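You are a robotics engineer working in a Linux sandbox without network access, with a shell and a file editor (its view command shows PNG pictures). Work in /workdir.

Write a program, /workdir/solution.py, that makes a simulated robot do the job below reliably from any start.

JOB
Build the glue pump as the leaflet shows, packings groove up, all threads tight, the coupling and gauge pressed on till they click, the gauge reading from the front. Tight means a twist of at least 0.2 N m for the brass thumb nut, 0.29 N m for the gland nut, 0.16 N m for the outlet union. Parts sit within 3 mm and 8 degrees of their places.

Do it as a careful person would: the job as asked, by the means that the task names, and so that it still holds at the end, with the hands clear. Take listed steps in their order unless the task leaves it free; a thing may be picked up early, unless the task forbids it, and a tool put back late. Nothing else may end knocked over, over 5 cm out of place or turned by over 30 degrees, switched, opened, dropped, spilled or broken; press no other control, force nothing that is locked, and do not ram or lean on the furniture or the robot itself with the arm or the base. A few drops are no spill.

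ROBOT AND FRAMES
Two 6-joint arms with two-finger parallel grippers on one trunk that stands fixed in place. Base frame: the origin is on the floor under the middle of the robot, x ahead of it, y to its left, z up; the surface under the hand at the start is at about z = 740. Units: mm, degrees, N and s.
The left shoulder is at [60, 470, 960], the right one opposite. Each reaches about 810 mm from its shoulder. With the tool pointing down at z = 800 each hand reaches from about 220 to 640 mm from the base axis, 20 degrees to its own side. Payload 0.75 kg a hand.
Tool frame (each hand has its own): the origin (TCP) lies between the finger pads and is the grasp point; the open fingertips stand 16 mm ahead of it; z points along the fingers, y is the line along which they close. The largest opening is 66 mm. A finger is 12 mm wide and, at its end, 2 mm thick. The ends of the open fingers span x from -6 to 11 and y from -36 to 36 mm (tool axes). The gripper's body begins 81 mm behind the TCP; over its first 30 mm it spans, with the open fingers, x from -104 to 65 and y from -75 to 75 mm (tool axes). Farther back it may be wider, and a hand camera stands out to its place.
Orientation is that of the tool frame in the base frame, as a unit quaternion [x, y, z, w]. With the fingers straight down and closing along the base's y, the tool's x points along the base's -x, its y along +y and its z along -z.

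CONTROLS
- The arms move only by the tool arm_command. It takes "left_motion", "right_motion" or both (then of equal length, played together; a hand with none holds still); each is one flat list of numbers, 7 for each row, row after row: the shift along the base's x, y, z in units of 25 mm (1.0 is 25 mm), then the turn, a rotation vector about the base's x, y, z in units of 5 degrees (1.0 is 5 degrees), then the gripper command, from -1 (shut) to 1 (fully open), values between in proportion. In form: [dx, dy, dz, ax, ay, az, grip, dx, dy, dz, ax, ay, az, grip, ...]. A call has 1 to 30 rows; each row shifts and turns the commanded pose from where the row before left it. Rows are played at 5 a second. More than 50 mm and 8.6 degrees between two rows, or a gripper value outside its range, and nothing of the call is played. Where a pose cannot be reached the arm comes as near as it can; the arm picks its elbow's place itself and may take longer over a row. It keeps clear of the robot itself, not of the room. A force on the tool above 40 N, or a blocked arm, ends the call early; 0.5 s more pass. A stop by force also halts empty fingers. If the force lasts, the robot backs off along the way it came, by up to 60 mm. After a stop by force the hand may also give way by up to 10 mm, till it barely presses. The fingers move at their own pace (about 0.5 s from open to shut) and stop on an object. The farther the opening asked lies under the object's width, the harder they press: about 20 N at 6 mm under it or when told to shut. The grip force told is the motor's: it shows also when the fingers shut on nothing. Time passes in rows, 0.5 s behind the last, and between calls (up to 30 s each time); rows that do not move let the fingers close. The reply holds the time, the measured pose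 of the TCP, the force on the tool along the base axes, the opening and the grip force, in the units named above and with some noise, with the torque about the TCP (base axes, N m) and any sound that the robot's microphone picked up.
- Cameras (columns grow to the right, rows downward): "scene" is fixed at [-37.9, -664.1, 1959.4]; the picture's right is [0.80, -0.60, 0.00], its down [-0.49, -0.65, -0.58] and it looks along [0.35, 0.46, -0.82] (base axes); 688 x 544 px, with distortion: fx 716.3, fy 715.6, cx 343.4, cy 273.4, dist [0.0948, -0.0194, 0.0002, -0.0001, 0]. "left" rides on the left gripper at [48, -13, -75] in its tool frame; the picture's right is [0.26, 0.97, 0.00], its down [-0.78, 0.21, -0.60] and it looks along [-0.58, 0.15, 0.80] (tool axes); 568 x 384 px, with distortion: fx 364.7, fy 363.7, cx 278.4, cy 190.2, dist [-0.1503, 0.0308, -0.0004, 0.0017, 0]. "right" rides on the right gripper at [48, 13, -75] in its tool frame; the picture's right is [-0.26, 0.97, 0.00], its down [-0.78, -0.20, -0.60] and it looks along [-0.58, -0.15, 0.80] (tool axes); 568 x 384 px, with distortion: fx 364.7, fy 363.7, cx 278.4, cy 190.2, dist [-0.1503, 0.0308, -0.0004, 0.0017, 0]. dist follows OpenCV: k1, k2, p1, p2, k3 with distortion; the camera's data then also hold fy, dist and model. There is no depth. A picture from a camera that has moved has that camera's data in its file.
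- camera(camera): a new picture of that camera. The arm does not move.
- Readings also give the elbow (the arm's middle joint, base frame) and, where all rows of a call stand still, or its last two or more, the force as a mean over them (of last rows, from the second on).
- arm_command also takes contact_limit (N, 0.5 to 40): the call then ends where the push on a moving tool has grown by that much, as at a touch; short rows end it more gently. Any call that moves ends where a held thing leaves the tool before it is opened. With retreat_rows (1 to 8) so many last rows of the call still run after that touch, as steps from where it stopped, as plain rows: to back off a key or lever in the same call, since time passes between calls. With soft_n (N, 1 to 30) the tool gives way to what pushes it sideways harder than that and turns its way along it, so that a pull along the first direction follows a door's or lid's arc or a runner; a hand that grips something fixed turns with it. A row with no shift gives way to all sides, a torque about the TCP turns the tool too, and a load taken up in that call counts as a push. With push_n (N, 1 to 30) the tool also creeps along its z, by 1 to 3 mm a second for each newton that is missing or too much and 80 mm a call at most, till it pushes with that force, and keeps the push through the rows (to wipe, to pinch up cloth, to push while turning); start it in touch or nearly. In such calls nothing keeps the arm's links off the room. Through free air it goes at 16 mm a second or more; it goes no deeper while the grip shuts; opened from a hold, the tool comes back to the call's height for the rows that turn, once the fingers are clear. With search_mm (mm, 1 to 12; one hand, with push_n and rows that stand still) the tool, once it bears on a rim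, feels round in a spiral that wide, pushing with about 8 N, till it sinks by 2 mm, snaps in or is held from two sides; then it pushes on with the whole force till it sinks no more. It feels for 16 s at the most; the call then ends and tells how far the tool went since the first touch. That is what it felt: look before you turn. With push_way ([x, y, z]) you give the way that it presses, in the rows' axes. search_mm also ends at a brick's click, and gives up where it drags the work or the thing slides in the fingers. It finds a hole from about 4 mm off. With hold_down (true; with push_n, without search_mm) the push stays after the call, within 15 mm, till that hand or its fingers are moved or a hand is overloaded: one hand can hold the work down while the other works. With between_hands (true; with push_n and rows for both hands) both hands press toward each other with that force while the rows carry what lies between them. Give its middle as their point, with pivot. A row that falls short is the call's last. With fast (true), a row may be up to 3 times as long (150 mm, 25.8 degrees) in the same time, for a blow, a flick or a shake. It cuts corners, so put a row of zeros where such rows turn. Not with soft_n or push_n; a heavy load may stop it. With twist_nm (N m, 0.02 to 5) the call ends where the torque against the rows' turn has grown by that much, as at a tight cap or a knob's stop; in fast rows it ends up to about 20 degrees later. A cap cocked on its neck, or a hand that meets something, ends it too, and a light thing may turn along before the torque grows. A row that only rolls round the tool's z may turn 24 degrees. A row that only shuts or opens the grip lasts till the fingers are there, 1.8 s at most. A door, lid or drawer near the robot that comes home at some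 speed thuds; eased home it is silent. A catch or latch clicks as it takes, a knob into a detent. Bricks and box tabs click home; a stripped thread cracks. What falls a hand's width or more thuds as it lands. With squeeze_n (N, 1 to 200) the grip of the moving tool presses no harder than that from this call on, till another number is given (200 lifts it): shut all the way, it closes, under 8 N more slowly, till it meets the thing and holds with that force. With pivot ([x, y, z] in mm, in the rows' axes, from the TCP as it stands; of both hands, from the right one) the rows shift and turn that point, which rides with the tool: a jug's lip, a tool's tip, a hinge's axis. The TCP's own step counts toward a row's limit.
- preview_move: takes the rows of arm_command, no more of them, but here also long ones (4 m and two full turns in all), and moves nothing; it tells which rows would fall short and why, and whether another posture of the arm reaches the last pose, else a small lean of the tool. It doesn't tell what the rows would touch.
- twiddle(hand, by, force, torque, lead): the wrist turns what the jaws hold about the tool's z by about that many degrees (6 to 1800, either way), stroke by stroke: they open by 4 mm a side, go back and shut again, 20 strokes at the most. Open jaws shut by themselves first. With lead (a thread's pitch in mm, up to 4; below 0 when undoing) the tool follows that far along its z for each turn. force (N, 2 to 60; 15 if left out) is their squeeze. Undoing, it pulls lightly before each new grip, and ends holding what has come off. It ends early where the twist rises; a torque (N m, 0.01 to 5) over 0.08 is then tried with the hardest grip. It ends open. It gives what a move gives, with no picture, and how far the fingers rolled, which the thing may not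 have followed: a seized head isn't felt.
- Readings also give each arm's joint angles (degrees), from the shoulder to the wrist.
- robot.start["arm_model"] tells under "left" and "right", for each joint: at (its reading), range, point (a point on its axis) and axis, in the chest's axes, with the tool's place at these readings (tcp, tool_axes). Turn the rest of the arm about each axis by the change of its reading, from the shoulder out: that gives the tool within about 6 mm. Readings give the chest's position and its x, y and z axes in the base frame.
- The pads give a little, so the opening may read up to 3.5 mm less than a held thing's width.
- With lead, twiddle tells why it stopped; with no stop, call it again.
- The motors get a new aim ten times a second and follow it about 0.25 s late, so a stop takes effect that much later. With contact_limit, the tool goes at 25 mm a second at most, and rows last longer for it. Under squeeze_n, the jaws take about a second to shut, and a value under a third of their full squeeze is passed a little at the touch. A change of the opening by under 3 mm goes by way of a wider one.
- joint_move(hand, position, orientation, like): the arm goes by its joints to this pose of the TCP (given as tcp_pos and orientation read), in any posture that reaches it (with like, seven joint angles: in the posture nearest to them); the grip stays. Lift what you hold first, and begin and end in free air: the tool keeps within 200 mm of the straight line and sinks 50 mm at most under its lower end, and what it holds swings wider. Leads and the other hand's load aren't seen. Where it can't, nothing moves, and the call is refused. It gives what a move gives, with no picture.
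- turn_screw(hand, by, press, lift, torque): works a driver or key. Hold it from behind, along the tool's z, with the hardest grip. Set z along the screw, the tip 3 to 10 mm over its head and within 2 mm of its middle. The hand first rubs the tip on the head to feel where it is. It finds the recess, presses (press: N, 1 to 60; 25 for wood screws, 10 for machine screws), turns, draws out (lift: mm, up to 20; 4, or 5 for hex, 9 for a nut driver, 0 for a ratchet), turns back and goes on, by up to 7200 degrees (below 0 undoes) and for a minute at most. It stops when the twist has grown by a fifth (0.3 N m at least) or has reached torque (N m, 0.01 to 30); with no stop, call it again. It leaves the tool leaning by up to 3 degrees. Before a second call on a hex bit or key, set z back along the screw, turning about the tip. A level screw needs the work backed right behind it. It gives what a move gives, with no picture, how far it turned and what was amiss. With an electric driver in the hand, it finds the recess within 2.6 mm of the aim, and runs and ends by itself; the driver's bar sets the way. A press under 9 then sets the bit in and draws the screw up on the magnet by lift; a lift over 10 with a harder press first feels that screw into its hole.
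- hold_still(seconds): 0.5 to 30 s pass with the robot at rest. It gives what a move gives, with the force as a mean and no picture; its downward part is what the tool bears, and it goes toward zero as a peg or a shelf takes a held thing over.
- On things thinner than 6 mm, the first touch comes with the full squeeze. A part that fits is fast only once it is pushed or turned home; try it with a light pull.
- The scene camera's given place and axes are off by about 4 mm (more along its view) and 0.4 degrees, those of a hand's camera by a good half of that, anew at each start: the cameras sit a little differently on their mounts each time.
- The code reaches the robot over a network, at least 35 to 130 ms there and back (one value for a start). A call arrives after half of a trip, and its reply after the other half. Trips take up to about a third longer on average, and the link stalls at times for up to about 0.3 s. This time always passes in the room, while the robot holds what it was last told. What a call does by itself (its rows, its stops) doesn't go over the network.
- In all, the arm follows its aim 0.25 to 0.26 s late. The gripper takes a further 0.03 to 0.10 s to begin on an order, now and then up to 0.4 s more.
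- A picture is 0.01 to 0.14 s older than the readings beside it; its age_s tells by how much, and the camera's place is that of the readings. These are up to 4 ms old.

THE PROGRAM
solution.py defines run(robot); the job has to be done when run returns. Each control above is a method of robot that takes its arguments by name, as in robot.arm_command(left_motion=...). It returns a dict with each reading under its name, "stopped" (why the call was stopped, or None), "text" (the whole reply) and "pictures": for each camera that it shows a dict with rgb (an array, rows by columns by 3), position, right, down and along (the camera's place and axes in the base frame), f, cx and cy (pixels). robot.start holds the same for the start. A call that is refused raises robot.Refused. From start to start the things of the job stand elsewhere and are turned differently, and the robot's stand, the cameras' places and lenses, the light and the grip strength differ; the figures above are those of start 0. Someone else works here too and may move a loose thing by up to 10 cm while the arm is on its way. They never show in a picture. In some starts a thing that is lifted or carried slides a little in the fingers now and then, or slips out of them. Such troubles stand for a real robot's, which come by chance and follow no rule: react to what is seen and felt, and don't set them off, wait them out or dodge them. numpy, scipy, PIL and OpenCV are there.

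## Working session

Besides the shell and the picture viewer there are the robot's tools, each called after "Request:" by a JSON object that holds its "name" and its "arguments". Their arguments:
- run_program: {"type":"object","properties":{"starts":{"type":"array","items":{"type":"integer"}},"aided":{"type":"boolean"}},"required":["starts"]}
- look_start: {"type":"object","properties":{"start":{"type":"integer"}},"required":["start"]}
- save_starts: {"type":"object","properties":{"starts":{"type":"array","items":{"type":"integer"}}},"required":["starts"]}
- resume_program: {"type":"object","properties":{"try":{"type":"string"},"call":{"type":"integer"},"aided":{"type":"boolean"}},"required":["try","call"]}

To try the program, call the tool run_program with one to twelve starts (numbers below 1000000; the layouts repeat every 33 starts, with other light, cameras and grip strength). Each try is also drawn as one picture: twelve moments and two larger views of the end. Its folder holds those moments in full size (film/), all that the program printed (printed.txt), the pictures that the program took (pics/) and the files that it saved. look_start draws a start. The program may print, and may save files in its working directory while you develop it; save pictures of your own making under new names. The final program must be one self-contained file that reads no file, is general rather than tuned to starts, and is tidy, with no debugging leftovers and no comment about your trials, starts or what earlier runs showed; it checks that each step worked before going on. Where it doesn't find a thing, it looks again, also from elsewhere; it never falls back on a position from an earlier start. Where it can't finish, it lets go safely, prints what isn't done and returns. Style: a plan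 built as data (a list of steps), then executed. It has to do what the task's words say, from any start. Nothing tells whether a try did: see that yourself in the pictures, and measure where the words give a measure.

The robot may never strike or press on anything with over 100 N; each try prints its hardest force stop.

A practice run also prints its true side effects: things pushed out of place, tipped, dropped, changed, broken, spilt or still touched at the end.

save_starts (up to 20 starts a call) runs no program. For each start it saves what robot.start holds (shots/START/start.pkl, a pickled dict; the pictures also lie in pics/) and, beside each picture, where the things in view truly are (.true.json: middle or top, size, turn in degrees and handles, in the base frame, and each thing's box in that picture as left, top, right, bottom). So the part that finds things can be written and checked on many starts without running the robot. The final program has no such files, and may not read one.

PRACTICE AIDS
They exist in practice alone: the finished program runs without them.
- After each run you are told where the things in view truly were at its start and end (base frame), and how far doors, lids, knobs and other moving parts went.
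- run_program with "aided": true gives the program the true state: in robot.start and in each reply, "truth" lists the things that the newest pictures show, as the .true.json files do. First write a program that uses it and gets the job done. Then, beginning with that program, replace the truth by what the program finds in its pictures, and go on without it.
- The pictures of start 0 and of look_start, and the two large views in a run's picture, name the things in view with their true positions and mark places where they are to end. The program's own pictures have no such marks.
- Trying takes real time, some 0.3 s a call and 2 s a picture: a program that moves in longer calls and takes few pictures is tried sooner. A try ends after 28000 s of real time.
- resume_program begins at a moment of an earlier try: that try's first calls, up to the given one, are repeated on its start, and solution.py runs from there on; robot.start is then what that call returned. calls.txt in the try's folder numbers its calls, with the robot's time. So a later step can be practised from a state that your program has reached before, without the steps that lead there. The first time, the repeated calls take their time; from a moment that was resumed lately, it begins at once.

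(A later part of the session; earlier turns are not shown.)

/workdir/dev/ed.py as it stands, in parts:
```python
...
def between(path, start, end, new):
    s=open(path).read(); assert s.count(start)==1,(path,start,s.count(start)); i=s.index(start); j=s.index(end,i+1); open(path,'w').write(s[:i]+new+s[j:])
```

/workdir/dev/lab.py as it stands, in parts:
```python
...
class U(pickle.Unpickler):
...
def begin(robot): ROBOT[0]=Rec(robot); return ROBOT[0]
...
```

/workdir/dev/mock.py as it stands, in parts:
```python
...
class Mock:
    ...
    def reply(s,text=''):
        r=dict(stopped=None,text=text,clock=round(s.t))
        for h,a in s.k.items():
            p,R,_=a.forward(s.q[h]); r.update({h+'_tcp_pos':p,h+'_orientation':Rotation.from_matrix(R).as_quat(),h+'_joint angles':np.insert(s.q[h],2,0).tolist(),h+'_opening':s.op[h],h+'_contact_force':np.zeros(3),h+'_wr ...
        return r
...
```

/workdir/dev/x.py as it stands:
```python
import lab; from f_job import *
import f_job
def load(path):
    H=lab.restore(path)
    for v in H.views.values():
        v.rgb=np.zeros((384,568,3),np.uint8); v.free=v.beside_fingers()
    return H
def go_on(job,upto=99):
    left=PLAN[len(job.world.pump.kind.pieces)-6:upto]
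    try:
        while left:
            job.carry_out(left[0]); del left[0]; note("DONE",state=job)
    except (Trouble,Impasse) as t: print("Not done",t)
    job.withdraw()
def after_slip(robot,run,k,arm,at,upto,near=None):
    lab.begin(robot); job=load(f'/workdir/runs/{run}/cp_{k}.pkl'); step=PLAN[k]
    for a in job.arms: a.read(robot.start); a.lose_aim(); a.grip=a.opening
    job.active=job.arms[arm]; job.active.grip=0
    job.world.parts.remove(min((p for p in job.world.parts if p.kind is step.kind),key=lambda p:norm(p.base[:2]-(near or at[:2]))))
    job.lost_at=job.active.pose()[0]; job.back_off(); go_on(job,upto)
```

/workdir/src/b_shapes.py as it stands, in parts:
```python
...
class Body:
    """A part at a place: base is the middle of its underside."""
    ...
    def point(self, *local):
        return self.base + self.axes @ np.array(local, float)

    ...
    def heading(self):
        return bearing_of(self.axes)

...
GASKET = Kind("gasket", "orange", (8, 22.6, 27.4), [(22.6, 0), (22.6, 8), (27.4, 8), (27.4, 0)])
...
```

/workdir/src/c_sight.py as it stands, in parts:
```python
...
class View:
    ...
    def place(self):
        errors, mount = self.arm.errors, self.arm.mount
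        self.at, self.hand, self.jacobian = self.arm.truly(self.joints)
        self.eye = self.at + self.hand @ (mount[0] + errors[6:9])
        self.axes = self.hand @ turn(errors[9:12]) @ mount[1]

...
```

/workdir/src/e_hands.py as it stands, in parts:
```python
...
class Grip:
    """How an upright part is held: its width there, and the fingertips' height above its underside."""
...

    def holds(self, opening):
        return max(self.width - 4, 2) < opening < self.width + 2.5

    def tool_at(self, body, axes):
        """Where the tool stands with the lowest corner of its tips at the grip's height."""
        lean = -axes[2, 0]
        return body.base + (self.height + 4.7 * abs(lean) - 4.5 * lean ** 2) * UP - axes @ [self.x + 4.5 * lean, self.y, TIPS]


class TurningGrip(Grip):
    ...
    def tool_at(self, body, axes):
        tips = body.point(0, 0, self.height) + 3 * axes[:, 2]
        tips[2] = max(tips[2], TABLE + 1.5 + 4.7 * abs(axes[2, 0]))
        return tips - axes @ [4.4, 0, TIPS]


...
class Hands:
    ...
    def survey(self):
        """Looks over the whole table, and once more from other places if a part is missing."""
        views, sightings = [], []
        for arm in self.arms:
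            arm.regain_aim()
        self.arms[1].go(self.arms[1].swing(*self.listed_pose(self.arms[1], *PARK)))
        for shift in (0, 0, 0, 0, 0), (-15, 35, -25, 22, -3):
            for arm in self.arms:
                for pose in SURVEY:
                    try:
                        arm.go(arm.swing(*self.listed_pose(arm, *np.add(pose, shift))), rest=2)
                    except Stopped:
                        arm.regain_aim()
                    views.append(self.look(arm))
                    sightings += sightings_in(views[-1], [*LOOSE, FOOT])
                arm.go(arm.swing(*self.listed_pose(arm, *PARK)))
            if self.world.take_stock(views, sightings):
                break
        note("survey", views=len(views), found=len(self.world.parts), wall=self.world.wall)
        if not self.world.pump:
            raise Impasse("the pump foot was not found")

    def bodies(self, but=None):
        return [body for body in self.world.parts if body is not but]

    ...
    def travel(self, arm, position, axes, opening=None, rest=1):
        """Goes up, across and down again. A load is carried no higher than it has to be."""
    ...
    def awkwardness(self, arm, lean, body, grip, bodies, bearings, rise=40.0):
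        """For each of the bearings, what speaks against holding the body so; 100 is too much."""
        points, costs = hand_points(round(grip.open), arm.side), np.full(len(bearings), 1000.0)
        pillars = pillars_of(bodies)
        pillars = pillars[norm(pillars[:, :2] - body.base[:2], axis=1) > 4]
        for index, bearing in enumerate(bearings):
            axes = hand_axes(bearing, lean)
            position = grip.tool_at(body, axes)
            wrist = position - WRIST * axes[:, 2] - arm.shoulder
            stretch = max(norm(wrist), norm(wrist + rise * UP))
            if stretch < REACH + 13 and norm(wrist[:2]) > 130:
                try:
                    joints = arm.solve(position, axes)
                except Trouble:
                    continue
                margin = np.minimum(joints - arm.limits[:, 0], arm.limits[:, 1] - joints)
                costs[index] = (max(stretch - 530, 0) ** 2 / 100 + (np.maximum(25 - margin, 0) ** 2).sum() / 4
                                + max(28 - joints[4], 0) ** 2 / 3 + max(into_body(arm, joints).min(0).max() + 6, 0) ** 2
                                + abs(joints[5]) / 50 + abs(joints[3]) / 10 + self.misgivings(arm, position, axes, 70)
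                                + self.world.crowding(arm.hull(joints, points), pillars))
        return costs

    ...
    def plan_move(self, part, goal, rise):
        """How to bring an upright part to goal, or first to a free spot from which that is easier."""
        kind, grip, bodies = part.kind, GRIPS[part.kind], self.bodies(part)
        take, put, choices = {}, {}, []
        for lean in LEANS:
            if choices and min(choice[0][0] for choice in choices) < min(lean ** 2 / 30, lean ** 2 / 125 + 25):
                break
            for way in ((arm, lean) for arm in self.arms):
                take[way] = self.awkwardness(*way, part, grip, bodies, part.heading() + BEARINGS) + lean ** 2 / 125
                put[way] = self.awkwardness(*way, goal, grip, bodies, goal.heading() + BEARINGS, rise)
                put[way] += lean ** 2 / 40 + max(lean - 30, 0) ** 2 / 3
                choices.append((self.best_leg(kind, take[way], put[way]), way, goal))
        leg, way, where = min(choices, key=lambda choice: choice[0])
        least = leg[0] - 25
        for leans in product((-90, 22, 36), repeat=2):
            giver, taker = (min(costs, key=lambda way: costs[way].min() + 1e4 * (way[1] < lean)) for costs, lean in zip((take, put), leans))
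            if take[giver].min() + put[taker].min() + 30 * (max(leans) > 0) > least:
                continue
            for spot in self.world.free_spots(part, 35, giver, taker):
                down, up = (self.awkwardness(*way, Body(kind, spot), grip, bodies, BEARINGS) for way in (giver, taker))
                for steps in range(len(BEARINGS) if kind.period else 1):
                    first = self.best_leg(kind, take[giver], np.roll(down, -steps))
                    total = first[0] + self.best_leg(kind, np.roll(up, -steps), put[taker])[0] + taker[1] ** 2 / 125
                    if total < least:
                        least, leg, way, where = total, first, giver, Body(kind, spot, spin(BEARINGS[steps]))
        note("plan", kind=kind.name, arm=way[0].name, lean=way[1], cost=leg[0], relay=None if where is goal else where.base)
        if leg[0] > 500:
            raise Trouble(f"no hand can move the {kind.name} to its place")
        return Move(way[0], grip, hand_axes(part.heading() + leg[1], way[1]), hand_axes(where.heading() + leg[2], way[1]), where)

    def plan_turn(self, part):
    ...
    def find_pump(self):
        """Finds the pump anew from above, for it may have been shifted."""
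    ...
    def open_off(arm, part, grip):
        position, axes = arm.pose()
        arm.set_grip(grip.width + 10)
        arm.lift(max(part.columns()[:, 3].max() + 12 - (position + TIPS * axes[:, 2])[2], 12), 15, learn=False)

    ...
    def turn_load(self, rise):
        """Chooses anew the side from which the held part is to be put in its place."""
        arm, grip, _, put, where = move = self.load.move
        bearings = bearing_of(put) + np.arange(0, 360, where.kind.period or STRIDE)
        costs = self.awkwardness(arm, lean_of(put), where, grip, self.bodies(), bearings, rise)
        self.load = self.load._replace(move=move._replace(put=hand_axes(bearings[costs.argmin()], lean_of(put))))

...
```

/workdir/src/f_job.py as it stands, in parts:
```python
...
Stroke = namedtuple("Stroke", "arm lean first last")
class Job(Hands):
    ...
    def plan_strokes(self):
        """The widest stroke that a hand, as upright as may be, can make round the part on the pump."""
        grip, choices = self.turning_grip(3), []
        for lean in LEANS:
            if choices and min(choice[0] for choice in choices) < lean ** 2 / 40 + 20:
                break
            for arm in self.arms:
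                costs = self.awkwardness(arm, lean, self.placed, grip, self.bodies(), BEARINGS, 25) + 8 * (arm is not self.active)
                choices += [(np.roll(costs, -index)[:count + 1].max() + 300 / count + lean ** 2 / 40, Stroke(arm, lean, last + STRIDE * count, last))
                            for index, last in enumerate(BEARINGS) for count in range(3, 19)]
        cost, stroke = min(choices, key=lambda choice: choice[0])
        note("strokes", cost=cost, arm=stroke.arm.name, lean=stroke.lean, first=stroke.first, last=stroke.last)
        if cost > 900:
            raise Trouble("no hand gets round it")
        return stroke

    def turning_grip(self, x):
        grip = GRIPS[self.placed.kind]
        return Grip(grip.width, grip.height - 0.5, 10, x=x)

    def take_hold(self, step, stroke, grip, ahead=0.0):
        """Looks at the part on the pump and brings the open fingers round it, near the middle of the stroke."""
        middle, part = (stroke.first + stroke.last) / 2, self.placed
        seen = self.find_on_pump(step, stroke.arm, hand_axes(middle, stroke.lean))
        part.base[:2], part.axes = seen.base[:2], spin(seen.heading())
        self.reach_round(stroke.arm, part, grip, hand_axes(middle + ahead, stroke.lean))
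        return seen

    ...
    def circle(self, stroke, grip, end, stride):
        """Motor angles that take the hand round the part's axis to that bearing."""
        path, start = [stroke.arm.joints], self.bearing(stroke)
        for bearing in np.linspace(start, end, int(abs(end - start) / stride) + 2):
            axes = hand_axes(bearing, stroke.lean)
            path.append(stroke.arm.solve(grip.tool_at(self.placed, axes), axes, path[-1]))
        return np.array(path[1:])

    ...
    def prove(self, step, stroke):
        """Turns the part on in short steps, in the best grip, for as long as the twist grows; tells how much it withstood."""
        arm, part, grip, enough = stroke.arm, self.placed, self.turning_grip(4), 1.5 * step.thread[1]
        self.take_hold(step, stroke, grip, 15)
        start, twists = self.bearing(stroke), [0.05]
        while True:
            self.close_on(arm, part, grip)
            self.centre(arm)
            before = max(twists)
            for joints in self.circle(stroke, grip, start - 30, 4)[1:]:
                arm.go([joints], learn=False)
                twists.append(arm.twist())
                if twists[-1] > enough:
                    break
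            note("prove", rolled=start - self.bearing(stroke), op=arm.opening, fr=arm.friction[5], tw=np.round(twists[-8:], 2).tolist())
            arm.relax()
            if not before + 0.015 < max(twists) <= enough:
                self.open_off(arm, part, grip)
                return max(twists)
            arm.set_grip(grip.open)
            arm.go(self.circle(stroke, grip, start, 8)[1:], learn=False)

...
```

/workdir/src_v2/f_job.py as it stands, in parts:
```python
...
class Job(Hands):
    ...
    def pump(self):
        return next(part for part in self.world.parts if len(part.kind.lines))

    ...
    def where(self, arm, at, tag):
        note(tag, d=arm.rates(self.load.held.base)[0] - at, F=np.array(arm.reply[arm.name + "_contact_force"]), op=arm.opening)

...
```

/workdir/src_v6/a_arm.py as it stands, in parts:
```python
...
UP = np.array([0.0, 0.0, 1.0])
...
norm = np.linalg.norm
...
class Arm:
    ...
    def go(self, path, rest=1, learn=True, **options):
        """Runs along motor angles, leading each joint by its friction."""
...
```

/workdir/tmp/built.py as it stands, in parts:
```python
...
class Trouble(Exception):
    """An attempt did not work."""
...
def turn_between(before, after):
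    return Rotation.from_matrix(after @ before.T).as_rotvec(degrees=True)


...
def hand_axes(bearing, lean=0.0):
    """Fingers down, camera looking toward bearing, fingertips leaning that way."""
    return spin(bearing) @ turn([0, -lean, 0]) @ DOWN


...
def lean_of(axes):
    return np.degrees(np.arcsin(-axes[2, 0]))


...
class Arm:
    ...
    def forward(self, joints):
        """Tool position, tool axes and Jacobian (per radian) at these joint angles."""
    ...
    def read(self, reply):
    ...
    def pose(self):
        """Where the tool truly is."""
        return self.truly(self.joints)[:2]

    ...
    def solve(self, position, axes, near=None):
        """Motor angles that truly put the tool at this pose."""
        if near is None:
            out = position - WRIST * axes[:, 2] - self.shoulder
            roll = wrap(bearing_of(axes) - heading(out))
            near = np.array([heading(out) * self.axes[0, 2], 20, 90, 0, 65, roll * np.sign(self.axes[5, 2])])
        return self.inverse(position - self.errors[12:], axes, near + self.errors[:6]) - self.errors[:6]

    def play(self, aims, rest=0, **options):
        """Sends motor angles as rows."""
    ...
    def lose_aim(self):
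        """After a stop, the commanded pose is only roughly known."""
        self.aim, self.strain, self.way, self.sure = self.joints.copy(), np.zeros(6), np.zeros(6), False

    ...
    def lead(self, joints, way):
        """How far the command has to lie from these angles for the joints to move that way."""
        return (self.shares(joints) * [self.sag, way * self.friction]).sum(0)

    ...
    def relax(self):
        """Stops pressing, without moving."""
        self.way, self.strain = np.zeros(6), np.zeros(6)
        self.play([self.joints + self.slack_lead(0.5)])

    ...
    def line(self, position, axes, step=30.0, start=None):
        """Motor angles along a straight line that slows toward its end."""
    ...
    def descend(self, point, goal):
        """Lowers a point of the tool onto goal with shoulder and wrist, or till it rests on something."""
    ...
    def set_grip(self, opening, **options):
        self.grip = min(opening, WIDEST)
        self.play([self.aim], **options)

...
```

```bash
cd /workdir; cat > tmp/e2.py <<'E'
import sys; sys.path.insert(0,'dev'); from ed import *
sub(H,'''    def holds(self, opening):''','''    def snug(self):
        """The same grip with the fingers barely open, as they are when the part is put in its place."""
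        return Grip(self.width, self.height, 3, self.squeeze, self.x, self.y)

    def holds(self, opening):''')
sub(H,'''costs[index] = (max(stretch - 530, 0) ** 2 / 100 + (np.maximum(25 - margin, 0) ** 2).sum() / 4
''','''costs[index] = (max(stretch - 530, 0) ** 2 / 100 + max(stretch - 578, 0) ** 2 / 2 + (np.maximum(25 - margin, 0) ** 2).sum() / 4
''')
sub(H,'put[way] = self.awkwardness(*way, goal, grip, bodies, goal.heading() + BEARINGS, rise)','put[way] = self.awkwardness(*way, goal, grip.snug(), bodies, goal.heading() + BEARINGS, rise)')
sub(H,'''        if leg[0] > 500:
            raise Trouble(f"no hand can move the {kind.name} to its place")
        return Move(way[0], grip, hand_axes(part.heading() + leg[1], way[1]), hand_axes(where.heading() + leg[2], way[1]), where)
''','''        if leg[0] > 900:
            raise Trouble(f"no hand can move the {kind.name} to its place")
        nearby = where.heading() + leg[2] + np.array([0] if kind.period else [0, -3, 3, -6, 6])
        bearing = nearby[self.awkwardness(*way, where, grip.snug(), bodies, nearby, rise).argmin()]
        return Move(way[0], grip, hand_axes(part.heading() + leg[1], way[1]), hand_axes(bearing, way[1]), where)
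''')
sub(H,'arm.set_grip(grip.width + 10)','arm.set_grip(grip.width + 8)')
sub(H,'costs = self.awkwardness(arm, lean_of(put), where, grip, self.bodies(), bearings, rise)','costs = self.awkwardness(arm, lean_of(put), where, grip.snug(), self.bodies(), bearings, rise)')
between(J,'''            for arm in self.arms:
                costs = self.awkwardness(arm, lean, self.placed''','''        cost, stroke = min''','''            stride = STRIDE if lean < 25 else STRIDE // 2
            bearings = np.arange(0, 360, stride)
            for arm in self.arms:
                costs = self.awkwardness(arm, lean, self.placed, grip, self.bodies(), bearings, 25) + 8 * (arm is not self.active)
                choices += [(np.roll(costs, -index)[:width // stride + 1].max() + 3000 / width + lean ** 2 / 40, Stroke(arm, lean, last + width, last))
                            for index, last in enumerate(bearings) for width in range(3 * stride, 181, stride)]
''')
sub(J,'''        self.take_hold(step, stroke, grip, 15)
        start, twists''','''        span = min(stroke.first - stroke.last, 30)
        self.take_hold(step, stroke, grip, span / 2)
        start, twists''')
sub(J,'self.circle(stroke, grip, start - 30, 4)','self.circle(stroke, grip, start - span, 4)')
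sub(J,'return Grip(grip.width, grip.height - 0.5, 10, x=x)','return Grip(grip.width, grip.height - 0.5, 9, x=x)')
E
python3 tmp/e2.py; cd tmp/m; for n in 5 14; do (OMP_NUM_THREADS=1 timeout 500 python3 /workdir/dev/mock.py $n > m$n.txt 2>&1 &) ; done; sleep 1; cd /workdir; cat tmp/drag_code.txt; grep -h "drag\|draw" runs/037*/notes.txt | sed 's/  */ /g' | cut -c1-200 | head -30; ls runs/037_start10
```

```text
    # ---------------------------------------------------------- getting the foot within reach

    def overreach(self, shift):
        """How far beyond easy reach the farthest place on the pump would lie, were that shifted so."""
        return max(min(norm((self.place_of(step, 0).base + shift - arm.shoulder)[:2]) for arm in self.arms)
                   - 590 - min(norm(step.at[:2]) * 0.6, 45) for step in PLAN)

    def draw_nearer(self):
        """Draws the foot a little toward the arms, by a stud, if they would have to work on it at full stretch."""
        world, pump = self.world, self.world.pump
        own, others = pump.columns(), pillars_of(self.bodies(pump))

        def drawbacks(shift):
            gap = min((world.from_plate(others[:, :3] - shift) - others[:, 2]).min(),
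                      (world.distances(world.from_clutter, own[:, :3] + shift) - own[:, 2]).min() + 12)
            return max(self.overreach(shift), 0) + norm(shift) / 10 + max(20 - gap, 0) ** 2 / 4 + 1e3 * (gap < 8)

        if self.overreach(0) < 30:
            return
        shifts = [spin(bearing)[:, 0] * length for bearing in BEARINGS for length in range(0, FOOT_SHIFT + 1, 4)]
        goal = pump.point(*PLATE_MIDDLE) + min(shifts, key=drawbacks)
        for self.failures in range(4):
            try:
                if self.failures:
                    self.back_off()
                    self.find_pump()
                shift = goal - pump.point(*PLATE_MIDDLE)
                note("draw", shift=shift, over=self.overreach(0), to=self.overreach(shift), yaw=pump.heading())
                if norm(shift) < 5 or self.failures == 3:
                    return
                self.drag(shift)
            except Trouble as trouble:
                self.note_setback(FOOT, trouble)

    def drag(self, goal):
        """Takes a stud, the handiest that has far to go, to where it would be with the foot at goal."""
        pump, grip, choices = self.world.pump, Grip(13, 42, 20, x=2), []
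        for at in CORNERS:
            stud, end = (Body(STUD, foot.point(*at), foot.axes) for foot in (pump, goal))
            cost, arm, axes = self.best_hold(grip, (stud, self.bodies()), (end, [goal, *self.bodies(pump)]))
            choices.append((cost - 3 * norm(end.base - stud.base), arm, axes, at))
        cost, arm, axes, at = min(choices, key=lambda choice: choice[0])
        stud = Body(STUD, pump.point(*at))
        self.see_pump(self.look_at(arm, stud, axes), [], (stud.mark(), 110))
        stud.base[:2] = pump.point(*at)[:2]
        self.reach_round(arm, stud, grip, axes)
        self.close_on(arm, stud, grip)
        (position, axes), turning = arm.pose(), spin(wrap(goal.heading() - pump.heading()))
        end, axes = np.r_[goal.point(*at)[:2], stud.base[2]] + turning @ (position - stud.base), turning @ axes
        arm.go(arm.line(end, axes, 5), learn=False)
        lag = (end - arm.pose()[0]) * [1, 1, 0]
        note("drag1", lag=lag, F=arm.reply[arm.name + "_contact_force"], T=arm.reply[arm.name + "_wrist_torque"], rot=turn_between(arm.pose()[1], axes))
        arm.go(arm.line(end + lag * min(1, 12 / norm(lag)), axes, 4), learn=False)
        note("dragged", cost=cost, lag=end - arm.pose()[0], arm=arm.name, lean=lean_of(axes), at=at, went=arm.pose()[0] - position, F=arm.reply[arm.name + "_contact_force"], op=arm.opening)
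        arm.relax()
        pump.base, pump.axes = goal.base + (arm.pose()[0] - end) * [1, 1, 0], goal.axes
        self.open_off(arm, stud, grip)

57 drag1 lag=[ 30.3 -18.9 0.0] F=[-29.6, -12.0, 1.3] T=[0.06, -0.55, -0.3] rot=[-0.2 -2.2 -1.4]
58 dragged cost=-133.73 lag=[ 19.4 -17.0 2.4] arm=right lean=14.63 at=[-50.2 -29.0 0.0] went=[32.0 11.2 -2.4] F=[-28.4, -5.3, 6.7] op=2.90
calls.txt
cp_0.pkl
film
film.png
follow.txt
notes.txt
ov
pics
printed.txt
replies.txt
solution.py
```

```bash
cd /workdir; head -3 runs/037_start10/notes.txt | cut -c1-200; cat runs/037_start10/solution.py; cat > solution.py <<'E'
import sys; sys.path[:0]=['/workdir/dev','/workdir/src']
import x,lab
from f_job import *
def run(robot):
    lab.begin(robot); job=x.load('/workdir/runs/037_start10/cp_0.pkl'); pump=job.world.pump; arm=job.arms[1]
    job.failures,job.setbacks,job.mirages=0,[],[]
    for a in job.arms: a.read(robot.start); a.lose_aim()
    print([(p.kind.name,p.base[:2].round()) for p in job.world.parts if norm(p.base-pump.base)<230])
    way=pump.axes[:,1]; spot=Body(GASKET,pump.point(-106,-48-9,0)); grip=Grip(0,5,0,x=4.4); axes=hand_axes(heading(way),22)
    print(job.awkwardness(arm,22,spot,grip,job.bodies(pump),[heading(way)]))
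    position=grip.tool_at(spot,axes); job.travel(arm,position+45*UP-12*way,axes,3); arm.go(arm.line(position,axes,10)); arm.descend(np.zeros(3),position)
    arm.grip=2.5
    start=arm.joints.copy(); p0=arm.pose()[0]
    try:
      for F in 6,12,16,20,23,26,28,30,32:
        for k in range(2):
            at=arm.pose()[0]; goal=arm.solve(position+way*((at-position)@way+4),axes,arm.joints)
            strain=arm.forward(goal)[2][:3].T@(way*F)/arm.STIFFNESS
            aim=goal+strain+arm.lead(goal,np.sign(goal-arm.joints))
            arm.play(np.linspace(arm.aim,aim,4)[1:],1)
            print(F,'went',arm.pose()[0]-p0,'rot',turn_between(axes,arm.pose()[1]),'F',arm.reply['right_contact_force'],flush=True)
            if (arm.pose()[0]-p0)@way>70: raise Trouble('far enough')
    except Trouble as t: print(t, arm.reply['text'][-300:])
    arm.relax(); arm.go(arm.line(arm.pose()[0]-10*way+30*UP,axes,10),learn=False); job.find_pump(); print(pump.base,pump.heading())
E
python3 - <<'E'
import sys; sys.path[:0]=['/workdir/dev','/workdir/src']
import lab,pickle
print(lab.U(open('/workdir/runs/037_start10/cp_0.pkl','rb')).load()[0])
E
sleep 200; cat tmp/m/m5.txt tmp/m/m14.txt
```

```text
45 survey  views=20 found=20 wall=640.00
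45 DONE  step=0 clock=0
48 pump [pump foot [497.7 -42.5 739.6] s0.67 v0.67] whole=0.76 local=[0.0 0.1 0.0] moved=[-0.3  0.7 -0.4] yaw=-0.04 #1
import sys; sys.path[:0]=['/workdir/dev','/workdir/src']
import lab
from f_job import *
def run(robot):
    job=Job(lab.begin(robot)); job.survey(); pump=job.world.pump; note("DONE",state=job)
    mid=pump.point(*PLATE_MIDDLE); yaw=pump.heading()
    if abs(yaw+85)<5: sh,t=spin(137)[:,0]*85,0
    elif abs(yaw+1)<5: sh,t=spin(137)[:,0]*15,25
    elif abs(yaw-88)<5: sh,t=spin(225)[:,0]*30,-12
    else: sh,t=np.zeros(3),45
    ax=spin(yaw+t); goal=Body(FOOT,mid+sh-ax@PLATE_MIDDLE,ax)
    for i in range(3):
        try: job.drag(goal)
        except Trouble as e: print('T',e); job.back_off()
        job.find_pump()
        print(i,'miss',goal.point(*PLATE_MIDDLE)-pump.point(*PLATE_MIDDLE),wrap(goal.heading()-pump.heading()),lab_truth(job.robot,Body(FOOT,pump.point(*PLATE_MIDDLE))),pump.point(*PLATE_MIDDLE),pump.heading())
    job.withdraw()
45
5 t=2363 calls=1541 pics=83 cpu=220 | {} | seat l43:319{hit:8} | ball l43:423 l43:415 | cage l29:162{hit:3} | cyli l36:79 | gask l36:73 tamp arm=left lean=35.30 out=[-1.0  0.0  0.0] top=[-21.1   0.0   7.6] stroke=[-3.0  0.0 -8.6] went=[-3.0 -0.0 -8.6] F=[0.0 0.0 0.0] | pist l36:81 | cast l36:118 | nut r43:131R l43:247 Sl57/15:366{hit:2} | nut r0:0R l22:25 Sl29/85:69 | nut r29:37 Sr36/75:82 | ring l36:80 | pack r15:4R l36:80 | pack r22:9R l36:80 | pack r8:1R l36:80 | nut r0:0R l36:82 Sl43/55:116 | coup r-12:3R l36:81 Sl43/65:117 | ball r29:42 r29:42 | unio l0:1R r29:42 Sr36/40:141 | gaug l29:37 Sl36/45:128
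14 t=2218 calls=1457 pics=79 cpu=205 | {} | seat l0:0R r43:258{hit:8} | ball l-12:5R l-12:6R r43:208{hit:0} | cage l29:161{hit:5} | cyli l36:76 | gask l36:72 tamp arm=left lean=35.30 out=[-1.0  0.0  0.0] top=[-21.1   0.0   7.6] stroke=[-3.0  0.0 -8.6] went=[-3.0 -0.0 -8.6] F=[0.0 0.0 0.0] | pist l36:80 | cast l36:62R r36:85 | nut l43:192 Sl57/15:347{hit:1} | nut l22:28 Sl29/85:68 | nut r22:28 Sr29/85:69 | ring r36:77 | pack r36:77 | pack r36:78 | pack r36:78 | nut l36:79 Sl43/60:114 | coup l36:79 Sl43/60:116 | ball r29:38 r29:38 | unio r29:39 Sr36/40:135 | gaug l-12:6R l22:30 Sl29/50:121
```

```bash
cd /workdir; ls; ls src dev; wc -l src/*; cat solution.py; cat dev/build.py
```

```text
dev
follow.txt
pics
runs
shots
solution.py
src
src_v1
src_v2
src_v3
src_v4
src_v5
src_v6
start0
tmp
dev:
__pycache__
build.py
data.py
ed.py
ex.py
geo.py
kin.py
lab.py
m0.py
mock.py
n.sh
ov.py
pic.py
pics.py
rec.py
s.sh
sheet.py
stub.py
v0.py
v1.py
x.py

src:
__pycache__
a_arm.py
b_shapes.py
c_sight.py
d_world.py
e_hands.py
f_job.py
      0 src/__pycache__
    394 src/a_arm.py
    214 src/b_shapes.py
    281 src/c_sight.py
    320 src/d_world.py
    525 src/e_hands.py
    452 src/f_job.py
   2186 total
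import sys; sys.path[:0]=['/workdir/dev','/workdir/src']
import x,lab
from f_job import *
def run(robot):
    lab.begin(robot); job=x.load('/workdir/runs/037_start10/cp_0.pkl'); pump=job.world.pump; arm=job.arms[1]
    job.failures,job.setbacks,job.mirages=0,[],[]
    for a in job.arms: a.read(robot.start); a.lose_aim()
    print([(p.kind.name,p.base[:2].round()) for p in job.world.parts if norm(p.base-pump.base)<230])
    way=pump.axes[:,1]; spot=Body(GASKET,pump.point(-106,-48-9,0)); grip=Grip(0,5,0,x=4.4); axes=hand_axes(heading(way),22)
    print(job.awkwardness(arm,22,spot,grip,job.bodies(pump),[heading(way)]))
    position=grip.tool_at(spot,axes); job.travel(arm,position+45*UP-12*way,axes,3); arm.go(arm.line(position,axes,10)); arm.descend(np.zeros(3),position)
    arm.grip=2.5
    start=arm.joints.copy(); p0=arm.pose()[0]
    try:
      for F in 6,12,16,20,23,26,28,30,32:
        for k in range(2):
            at=arm.pose()[0]; goal=arm.solve(position+way*((at-position)@way+4),axes,arm.joints)
            strain=arm.forward(goal)[2][:3].T@(way*F)/arm.STIFFNESS
            aim=goal+strain+arm.lead(goal,np.sign(goal-arm.joints))
            arm.play(np.linspace(arm.aim,aim,4)[1:],1)
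            print(F,'went',arm.pose()[0]-p0,'rot',turn_between(axes,arm.pose()[1]),'F',arm.reply['right_contact_force'],flush=True)
            if (arm.pose()[0]-p0)@way>70: raise Trouble('far enough')
    except Trouble as t: print(t, arm.reply['text'][-300:])
    arm.relax(); arm.go(arm.line(arm.pose()[0]-10*way+30*UP,axes,10),learn=False); job.find_pump(); print(pump.base,pump.heading())
"""joins src/*.py into one self-contained file"""
import re,glob,sys,ast
HEAD='''"""Builds the glue pump: surveys the table with the hand cameras, then works through PLAN, checking each step."""
import copy
import re
from collections import namedtuple
from functools import lru_cache, partial
from itertools import product

import cv2
import numpy as np
from scipy import fft, ndimage, special
from scipy.optimize import linear_sum_assignment
from scipy.spatial import ConvexHull
from scipy.spatial.transform import Rotation
'''
out=[]
for f in sorted(glob.glob('/workdir/src/[a-z]_*.py')):
    lines=[l for l in open(f).read().split('\n') if not re.match(r'(import|from) ',l) and not l.strip().startswith('note(')]
    out.append('\n'.join(lines).strip('\n'))
text=HEAD+'\n'+'\n\n\n'.join(out)+'\n'
assert 'lab_' not in text and 'note(' not in text and 'truth' not in text
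ast.parse(text); open(sys.argv[1] if len(sys.argv)>1 else '/workdir/tmp/built.py','w').write(text); print(text.count('\n'),'lines')wc: src/__pycache__: Is a directory
```

```bash
cd /workdir; cp -r src src_v7; cat src/a_arm.py
```

```text
import re

import cv2
import numpy as np
from scipy import ndimage
from scipy.spatial.transform import Rotation

TABLE = 740.0
UP = np.array([0.0, 0.0, 1.0])
DOWN = np.diag([-1.0, 1.0, -1.0])
CIRCLE = np.array([(np.cos(angle), np.sin(angle), 0) for angle in np.arange(12) * np.pi / 6])
JOINTS = [0, 1, 3, 4, 5, 6]
WRIST = 200.0
REACH = 585.0
WIDEST = 66.0
norm = np.linalg.norm


class Trouble(Exception):
    """An attempt did not work."""


class Impasse(Exception):
    """Trying again would not help."""


class Stopped(Trouble):
    """A move ended early."""


def turn(vector):
    """Rotation matrix of a rotation vector in degrees."""
    return cv2.Rodrigues(np.radians(np.asarray(vector, float)))[0]


def spin(degrees):
    return turn([0, 0, degrees])


def turn_between(before, after):
    return Rotation.from_matrix(after @ before.T).as_rotvec(degrees=True)


def heading(vector):
    return np.degrees(np.arctan2(vector[1], vector[0]))


def wrap(degrees, period=360):
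    return (degrees + period / 2) % period - period / 2


def cross(a, b):
    return a[..., [1, 2, 0]] * b[..., [2, 0, 1]] - a[..., [2, 0, 1]] * b[..., [1, 2, 0]]


def hand_axes(bearing, lean=0.0):
    """Fingers down, camera looking toward bearing, fingertips leaning that way."""
    return spin(bearing) @ turn([0, -lean, 0]) @ DOWN


def bearing_of(axes):
    return heading(axes[:, 1]) - 90


def lean_of(axes):
    return np.degrees(np.arcsin(-axes[2, 0]))


def squared(matrix):
    left, _, right = np.linalg.svd(np.array(matrix, float))
    return left @ right


def camera_axes(picture):
    return squared([picture["right"], picture["down"], picture["along"]]).T


# ------------------------------------------------------------------ the arms

class Arm:
    """Moves one hand to true poses, allowing for joint offsets and joint friction."""

    FRICTION = np.array([0.14, 1.2, 0.33, 0.15, 0.2, 0.3])
    SAG = np.array([0.0, -1.3, -0.45, 0.05, 0.1, 0.0])
    STIFFNESS = np.array([1350.0, 2300.0, 2700.0, 500.0, 750.0, 180.0])

    def __init__(self, robot, name, heard):
        self.robot, self.name, self.heard = robot, name, heard
        self.errors = np.zeros(15)  # joint offsets, camera shift, camera turn, shoulder shift
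        model, chest = robot.start["arm_model"][name], np.array(robot.start["chest position"])
        self.home = np.array(model["at"])[JOINTS]
        self.limits = np.array(model["range"])[JOINTS]
        self.points = np.array(model["point"])[JOINTS] + chest
        self.axes = np.array(model["axis"])[JOINTS]
        self.axes /= norm(self.axes, axis=1)[:, None]
        self.tool = np.array(model["tcp"]) + chest, squared(model["tool_axes"]).T
        self.shoulder, self.side = self.points[1], np.sign(self.points[1, 1])
        self.forearm = np.arange(40, 260, 25)[:, None] * np.sign(self.axes[3] @ (self.points[2] - self.points[4]))
        self.read(robot.start)
        (at, axes, _), picture = self.forward(self.joints), robot.start["pictures"][name]
        self.mount = axes.T @ (picture["position"] - at), axes.T @ camera_axes(picture)
        self.grip, self.rows = self.opening, 0
        self.sag, self.friction, self.wrist_lead = self.SAG.copy(), self.FRICTION.copy(), self.FRICTION.copy()
        self.doubt = np.array([np.diag([0.1 + 0.15 * f, 0.3 * f]) ** 2 for f in self.FRICTION])
        self.lose_aim()

    def forward(self, joints):
        """Tool position, tool axes and Jacobian (per radian) at these joint angles."""
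        rotation, shift, axes, points = np.eye(3), np.zeros(3), [], []
        for axis, point, angle in zip(self.axes, self.points, joints - self.home):
            axes.append(rotation @ axis)
            points.append(rotation @ point + shift)
            step = turn(axis * angle)
            shift = rotation @ (point - step @ point) + shift
            rotation = rotation @ step
        position, axes = rotation @ self.tool[0] + shift, np.array(axes)
        return position, rotation @ self.tool[1], np.c_[cross(axes, position - points), axes].T

    def inverse(self, position, axes, joints):
        joints = np.array(joints, float)
        for _ in range(40):
            at, turned, jacobian = self.forward(joints)
            miss = np.r_[position - at, np.radians(turn_between(turned, axes))]
            step = np.degrees(np.linalg.lstsq(jacobian, miss, rcond=None)[0])
            joints += step * min(1, 15 / (abs(step).max() + 1e-9))
            if abs(step).max() < 2e-3:
                return joints
        raise Trouble(f"the {self.name} hand does not reach {np.round(position)}")

    def read(self, reply):
        self.reply = reply
        self.read_pose = (np.array(reply[self.name + "_tcp_pos"]),
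                          Rotation.from_quat(reply[self.name + "_orientation"]).as_matrix())
        self.joints = np.array(reply[self.name + "_joint angles"])[JOINTS]
        at, _, jacobian = self.forward(self.joints)
        self.joints += np.degrees(np.linalg.pinv(jacobian[:3]) @ (self.read_pose[0] - at))
        self.opening = reply[self.name + "_opening"]
        self.listen(reply)

    def listen(self, reply):
        for sounds in re.findall(r"heard: (.*)", reply.get("text", "")):
            self.heard += re.findall(r"\w+", sounds)

    def truly(self, joints):
        position, axes, jacobian = self.forward(joints + self.errors[:6])
        return position + self.errors[12:], axes, jacobian

    def pose(self):
        """Where the tool truly is."""
        return self.truly(self.joints)[:2]

    def twist(self):
        """The twist about the upright that withstands a clockwise turn, less the last joint's friction."""
        along = self.pose()[1][:, 2]
        return (self.reply[self.name + "_wrist_torque"] @ along + self.friction[5] * self.STIFFNESS[5] / 1000) / along[2]

    def hull(self, joints, points):
        """These points of the tool, and the underside of the forearm, in the room."""
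        position, axes, jacobian = self.truly(joints)
        under = position - WRIST * axes[:, 2] + self.forearm * jacobian[3:, 3] - 32 * UP
        return np.vstack([position + points @ axes.T] + [under + side * jacobian[3:, 1] for side in (-22, 0, 22)])

    def solve(self, position, axes, near=None):
        """Motor angles that truly put the tool at this pose."""
        if near is None:
            out = position - WRIST * axes[:, 2] - self.shoulder
            roll = wrap(bearing_of(axes) - heading(out))
            near = np.array([heading(out) * self.axes[0, 2], 20, 90, 0, 65, roll * np.sign(self.axes[5, 2])])
        return self.inverse(position - self.errors[12:], axes, near + self.errors[:6]) - self.errors[:6]

    def play(self, aims, rest=0, **options):
        """Sends motor angles as rows."""
        aims = np.clip(list(aims) + [aims[-1]] * rest, self.limits[:, 0] + 1, self.limits[:, 1] - 1)
        aims = self.split(aims, 3 if options.get("fast") else 1)
        self.rows += len(aims)
        for first in range(0, len(aims), 30):
            rows, (at, turned, _) = [], self.forward(self.aim)
            for self.aim in aims[first:first + 30]:
                position, axes, _ = self.forward(self.aim)
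                rows += [*(position - at) / 25, *turn_between(turned, axes) / 5, np.clip(self.grip / 33 - 1, -1, 1)]
                at, turned = position, axes
            try:
                self.read(self.robot.arm_command(**{self.name + "_motion": [float(v) for v in rows]}, **options))
                stopped = self.reply["stopped"] or ("out of reach" in self.reply["text"] and "it fell short")
            except self.robot.Refused as refusal:
                stopped = refusal
            if stopped:
                self.lose_aim()
                raise Stopped(f"the {self.name} arm was stopped: {stopped}")
            if self.is_empty():
                raise Trouble(f"the {self.name} fingers are shut on nothing")

    def is_empty(self):
        return self.grip == 0 and self.opening < 1.2

    def lose_aim(self):
        """After a stop, the commanded pose is only roughly known."""
        self.aim, self.strain, self.way, self.sure = self.joints.copy(), np.zeros(6), np.zeros(6), False

    def regain_aim(self):
        """A move by the joints, to where the arm already is, sets the commanded pose exactly; many rows let it drift."""
        if self.sure and self.rows < 100:
            return
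        aim = self.joints + self.lead(self.joints, 0)
        position, axes, _ = self.forward(aim)
        try:
            self.read(self.robot.joint_move(hand=self.name, position=position.tolist(), like=self.reply[self.name + "_joint angles"],
                                            orientation=Rotation.from_matrix(axes).as_quat().tolist()))
            self.aim, self.way, self.sure, self.rows = aim, np.zeros(6), True, 0
        except self.robot.Refused:
            self.sure = False

    def shares(self, joints):
        """The shares of the learnt sag and friction that each joint has in this posture."""
        position, axes, _ = self.forward(joints)
        reach = norm((position - WRIST * axes[:, 2] - self.shoulder)[:2])
        return np.array([[1, reach / 470, 1, 1, 1, 1], [1, 0.36 + reach / 800, 1, 1, 1, 1]])

    def lead(self, joints, way):
        """How far the command has to lie from these angles for the joints to move that way."""
        return (self.shares(joints) * [self.sag, way * self.friction]).sum(0)

    def slack_lead(self, share):
        """The present lead, cut back to a share of what it takes to move each joint."""
        return np.clip(self.aim - self.joints, self.lead(self.joints, -share), self.lead(self.joints, share))

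    def go(self, path, rest=1, learn=True, **options):
        """Runs along motor angles, leading each joint by its friction."""
        before, last, lead, way, aims = self.joints, self.joints, self.slack_lead(0.7), np.zeros(6), []
        for joints in path:
            moving = abs(joints - last) > 0.04
            way = np.where(moving, np.sign(joints - last), way)
            last = np.where(moving, joints, last)
            lead = np.where(moving, self.lead(joints, way), lead)
            aims.append(joints + lead)
        self.way, self.strain = way, np.zeros(6)
        self.play(aims, rest, **options)
        self.doubt += np.diag([0.003, 0.002]) ** 2 * norm(self.joints[1:3] - before[1:3]) ** 2 + np.diag([2e-4, 1e-4])
        if learn and self.sure:
            self.learn_friction(way, self.joints - before)

    def learn_friction(self, way, moved):
        shares, surprises = self.shares(self.joints), self.aim - self.joints - self.lead(self.joints, way)
        for joint in np.flatnonzero(way):
            if abs(moved[joint]) > 0.06 or surprises[joint] * way[joint] > 0:
                sense, doubt = shares[:, joint] * [1, way[joint]], self.doubt[joint]
                gain = doubt @ sense / (sense @ doubt @ sense + 0.13 ** 2)
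                self.sag[joint] += gain[0] * np.clip(surprises[joint], -1, 1)
                self.friction[joint] += gain[1] * np.clip(surprises[joint], -1, 1)
                doubt -= np.outer(gain, sense @ doubt)
        self.friction = np.clip(self.friction, 0.3 * self.FRICTION, 2.5 * self.FRICTION)

    def relax(self):
        """Stops pressing, without moving."""
        self.way, self.strain = np.zeros(6), np.zeros(6)
        self.play([self.joints + self.slack_lead(0.5)])

    def split(self, aims, stride):
        """Adds rows between aims that lie too far apart for one row."""
        rows, last = [], self.aim
        for aim in aims:
            (at, turned, _), (position, axes, _) = self.forward(last), self.forward(aim)
            count = int(max(norm(position - at) / 46, norm(turn_between(turned, axes)) / 8.2) / stride) + 1
            rows += list(np.linspace(last, aim, count + 1)[1:])
            last = aim
        return rows

    def line(self, position, axes, step=30.0, start=None):
        """Motor angles along a straight line that slows toward its end."""
        path = [self.joints if start is None else start]
        at, turned, _ = self.truly(path[0])
        rotation = turn_between(turned, axes)
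        count = int(max(norm(position - at) / step, norm(rotation) / 6)) + 1
        shares = np.linspace(0, 1, count + 1)[1:]
        if norm(position - at) > 8:
            shares = np.r_[shares[:-1], 1 - 0.3 / count, 1]
        for share in shares:
            path.append(self.solve(at + share * (position - at), turn(share * rotation) @ turned, path[-1]))
        return path[1:]

    def swing(self, position, axes, start=None):
        """Motor angles for a long move at height, around the shoulder."""
        start = self.joints if start is None else start
        at, goal = self.truly(start)[0], self.solve(position, axes)
        count = int(max(norm(position - at) / 38, abs(goal - start).max() / 7)) + 1
        path = []
        for share in np.r_[np.linspace(0, 1, count + 1)[1:-1], 1 - 0.3 / count]:
            joints = start + share * (goal - start)
            point, turned, _ = self.truly(joints)
            point[2] = at[2] + share * (position[2] - at[2])
            path.append(self.solve(self.within_reach(point, turned), turned, joints))
        return path + [goal]

    def within_reach(self, position, axes, reach=REACH):
        """The position, drawn toward the shoulder as far as the arm's length asks."""
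        out = position - WRIST * axes[:, 2] - self.shoulder
        spare = np.sqrt(max(reach ** 2 - out[2] ** 2, 0)) / norm(out[:2])
        return position - np.r_[out[:2], 0] * max(1 - spare, 0)

    def rates(self, point):
        """Where a point of the tool is, and how it moves for each degree of each joint."""
        position, axes, jacobian = self.truly(self.joints)
        return position + axes @ point, np.radians(jacobian[:3] + cross(jacobian[3:].T, axes @ point).T)

    def above(self, point, goal, height):
        """From where the shoulder alone would lower a point of the tool by that height onto goal."""
        rates = self.rates(point)[1][:, 1]
        return goal + rates * height / rates[2]

    def trim(self, point, goal, tolerance, arc=False):
        """Brings a point of the tool over goal, or onto the shoulder's arc through it.

        The joints stick and slip, so the wrist takes a run-up and tries till it comes to rest well.
        """
        for _ in range(8):
            at, rates = self.rates(point)
            miss = (self.above(point, goal, arc * (at - goal)[2]) - at)[:2]
            step = np.linalg.solve(rates[:2, 3:5], miss)
            off = abs(step) * norm(rates[:2, 3:5], axis=0) > tolerance
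            if not off.any():
                break
            if norm(miss) > 5:
                position, axes = self.pose()
                self.go(self.line(position + [*miss, 0], axes))
                continue
            way, target = np.r_[0, 0, 0, -1.0 * off, 0], self.joints + np.r_[0, 0, 0, step, 0]
            aim = np.where(way, target + self.lead(target, 0) + way * self.wrist_lead, self.aim)
            self.play([aim - way * share for share in (1.7, 1.7, 0.8, 0.2, 0)])
            self.way = np.where(way, way, self.way)
            self.wrist_lead += 0.5 * way * np.clip(target - self.joints, -0.5, 0.5)
        note("trim", tries=_, miss=miss)

    def nudge(self, step, rows):
        """A short move, in which joints that go on their way keep the lead that they were seen to need."""
        way = np.sign(step) * (abs(step) > 0.05)
        first = self.joints + np.where((way == 0) | (way == self.way), self.aim - self.joints, self.lead(self.joints, way))
        self.way = np.where(way, way, self.way)
        self.play(np.linspace(first, first + step * abs(way), rows + 1)[1:], 1)

    def descend(self, point, goal):
        """Lowers a point of the tool onto goal with shoulder and wrist, or till it rests on something."""
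        owed = 0.0
        for _ in range(5):
            at, rates = self.rates(point)
            drop = at[2] - goal[2]
            short = min(drop / 2, 0.08 * drop * (drop > 5) + 4 * (self.way[1] * rates[2, 1] >= 0))
            if drop < 0.6 or owed > 9:
                break
            step = np.zeros(6)
            step[[1, 3, 4]] = np.linalg.solve(rates[:, [1, 3, 4]], goal + short * UP - at)
            self.nudge(step, int(drop / 5) + 2)
            owed += self.rates(point)[0][2] - goal[2] - short
        note("descend", tries=_, owed=owed, miss=self.rates(point)[0] - goal)
        if owed > 9:
            self.relax()

    def sink(self, depth, point):
        """Lowers a point of the tool with the shoulder alone, so that the wrist holds still if it meets something."""
        self.nudge(np.eye(6)[1] * -depth / self.rates(point)[1][2, 1], int(depth / 2.5) + 1)

    def correction(self, point, goal, most):
        """The turns of the wrist, so many degrees at the most, that bring a point of the tool over goal."""
        at, rates = self.rates(point)
        return np.clip(np.linalg.solve(rates[:2, 3:5], (goal - at)[:2]), -most, most)

    def wiggle(self, point, goal, width, roll=0.0):
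        """Lets a point of the tool circle round goal and roll to and fro, widening and narrowing again; both in degrees."""
        centre = self.aim.copy()
        centre[3:] = (self.joints + self.strain + self.sag)[3:] + [*self.correction(point, goal, 1), 0]
        shares = np.r_[np.linspace(0.35, 1, 15), np.linspace(0.9, 0, 9)]
        angles = np.arange(len(shares)) * np.pi / 3.5
        sway = shares * [width * np.cos(angles), width * np.sin(angles), roll * np.sin(0.6 * angles)]
        self.way[3:] = 0
        self.play(centre + sway.T @ np.eye(6)[3:])

    def push(self, point, goal, force):
        """Presses straight down with that force, while the wrist keeps a point of the tool over goal."""
        strain = self.forward(self.joints)[2][2] * -force / self.STIFFNESS
        aim = self.aim + strain - self.strain
        aim[1:3] = (self.joints + strain + self.lead(self.joints, np.eye(6)[1] * np.sign(strain)))[1:3]
        aim[3:5] += 0.8 * self.correction(point, goal, 0.4)
        self.strain = strain
        self.play(np.linspace(self.aim, aim, 3)[1:], 1)

    def lift(self, height, step=30.0, **options):
        position, axes = self.pose()
        self.go(self.line(self.within_reach(position + height * UP, axes, REACH + 10), axes, step), **options)

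    def set_grip(self, opening, **options):
        self.grip = min(opening, WIDEST)
        self.play([self.aim], **options)

    def expect_new_load(self):
        self.doubt[1:3, 0, 0] += 0.06
```

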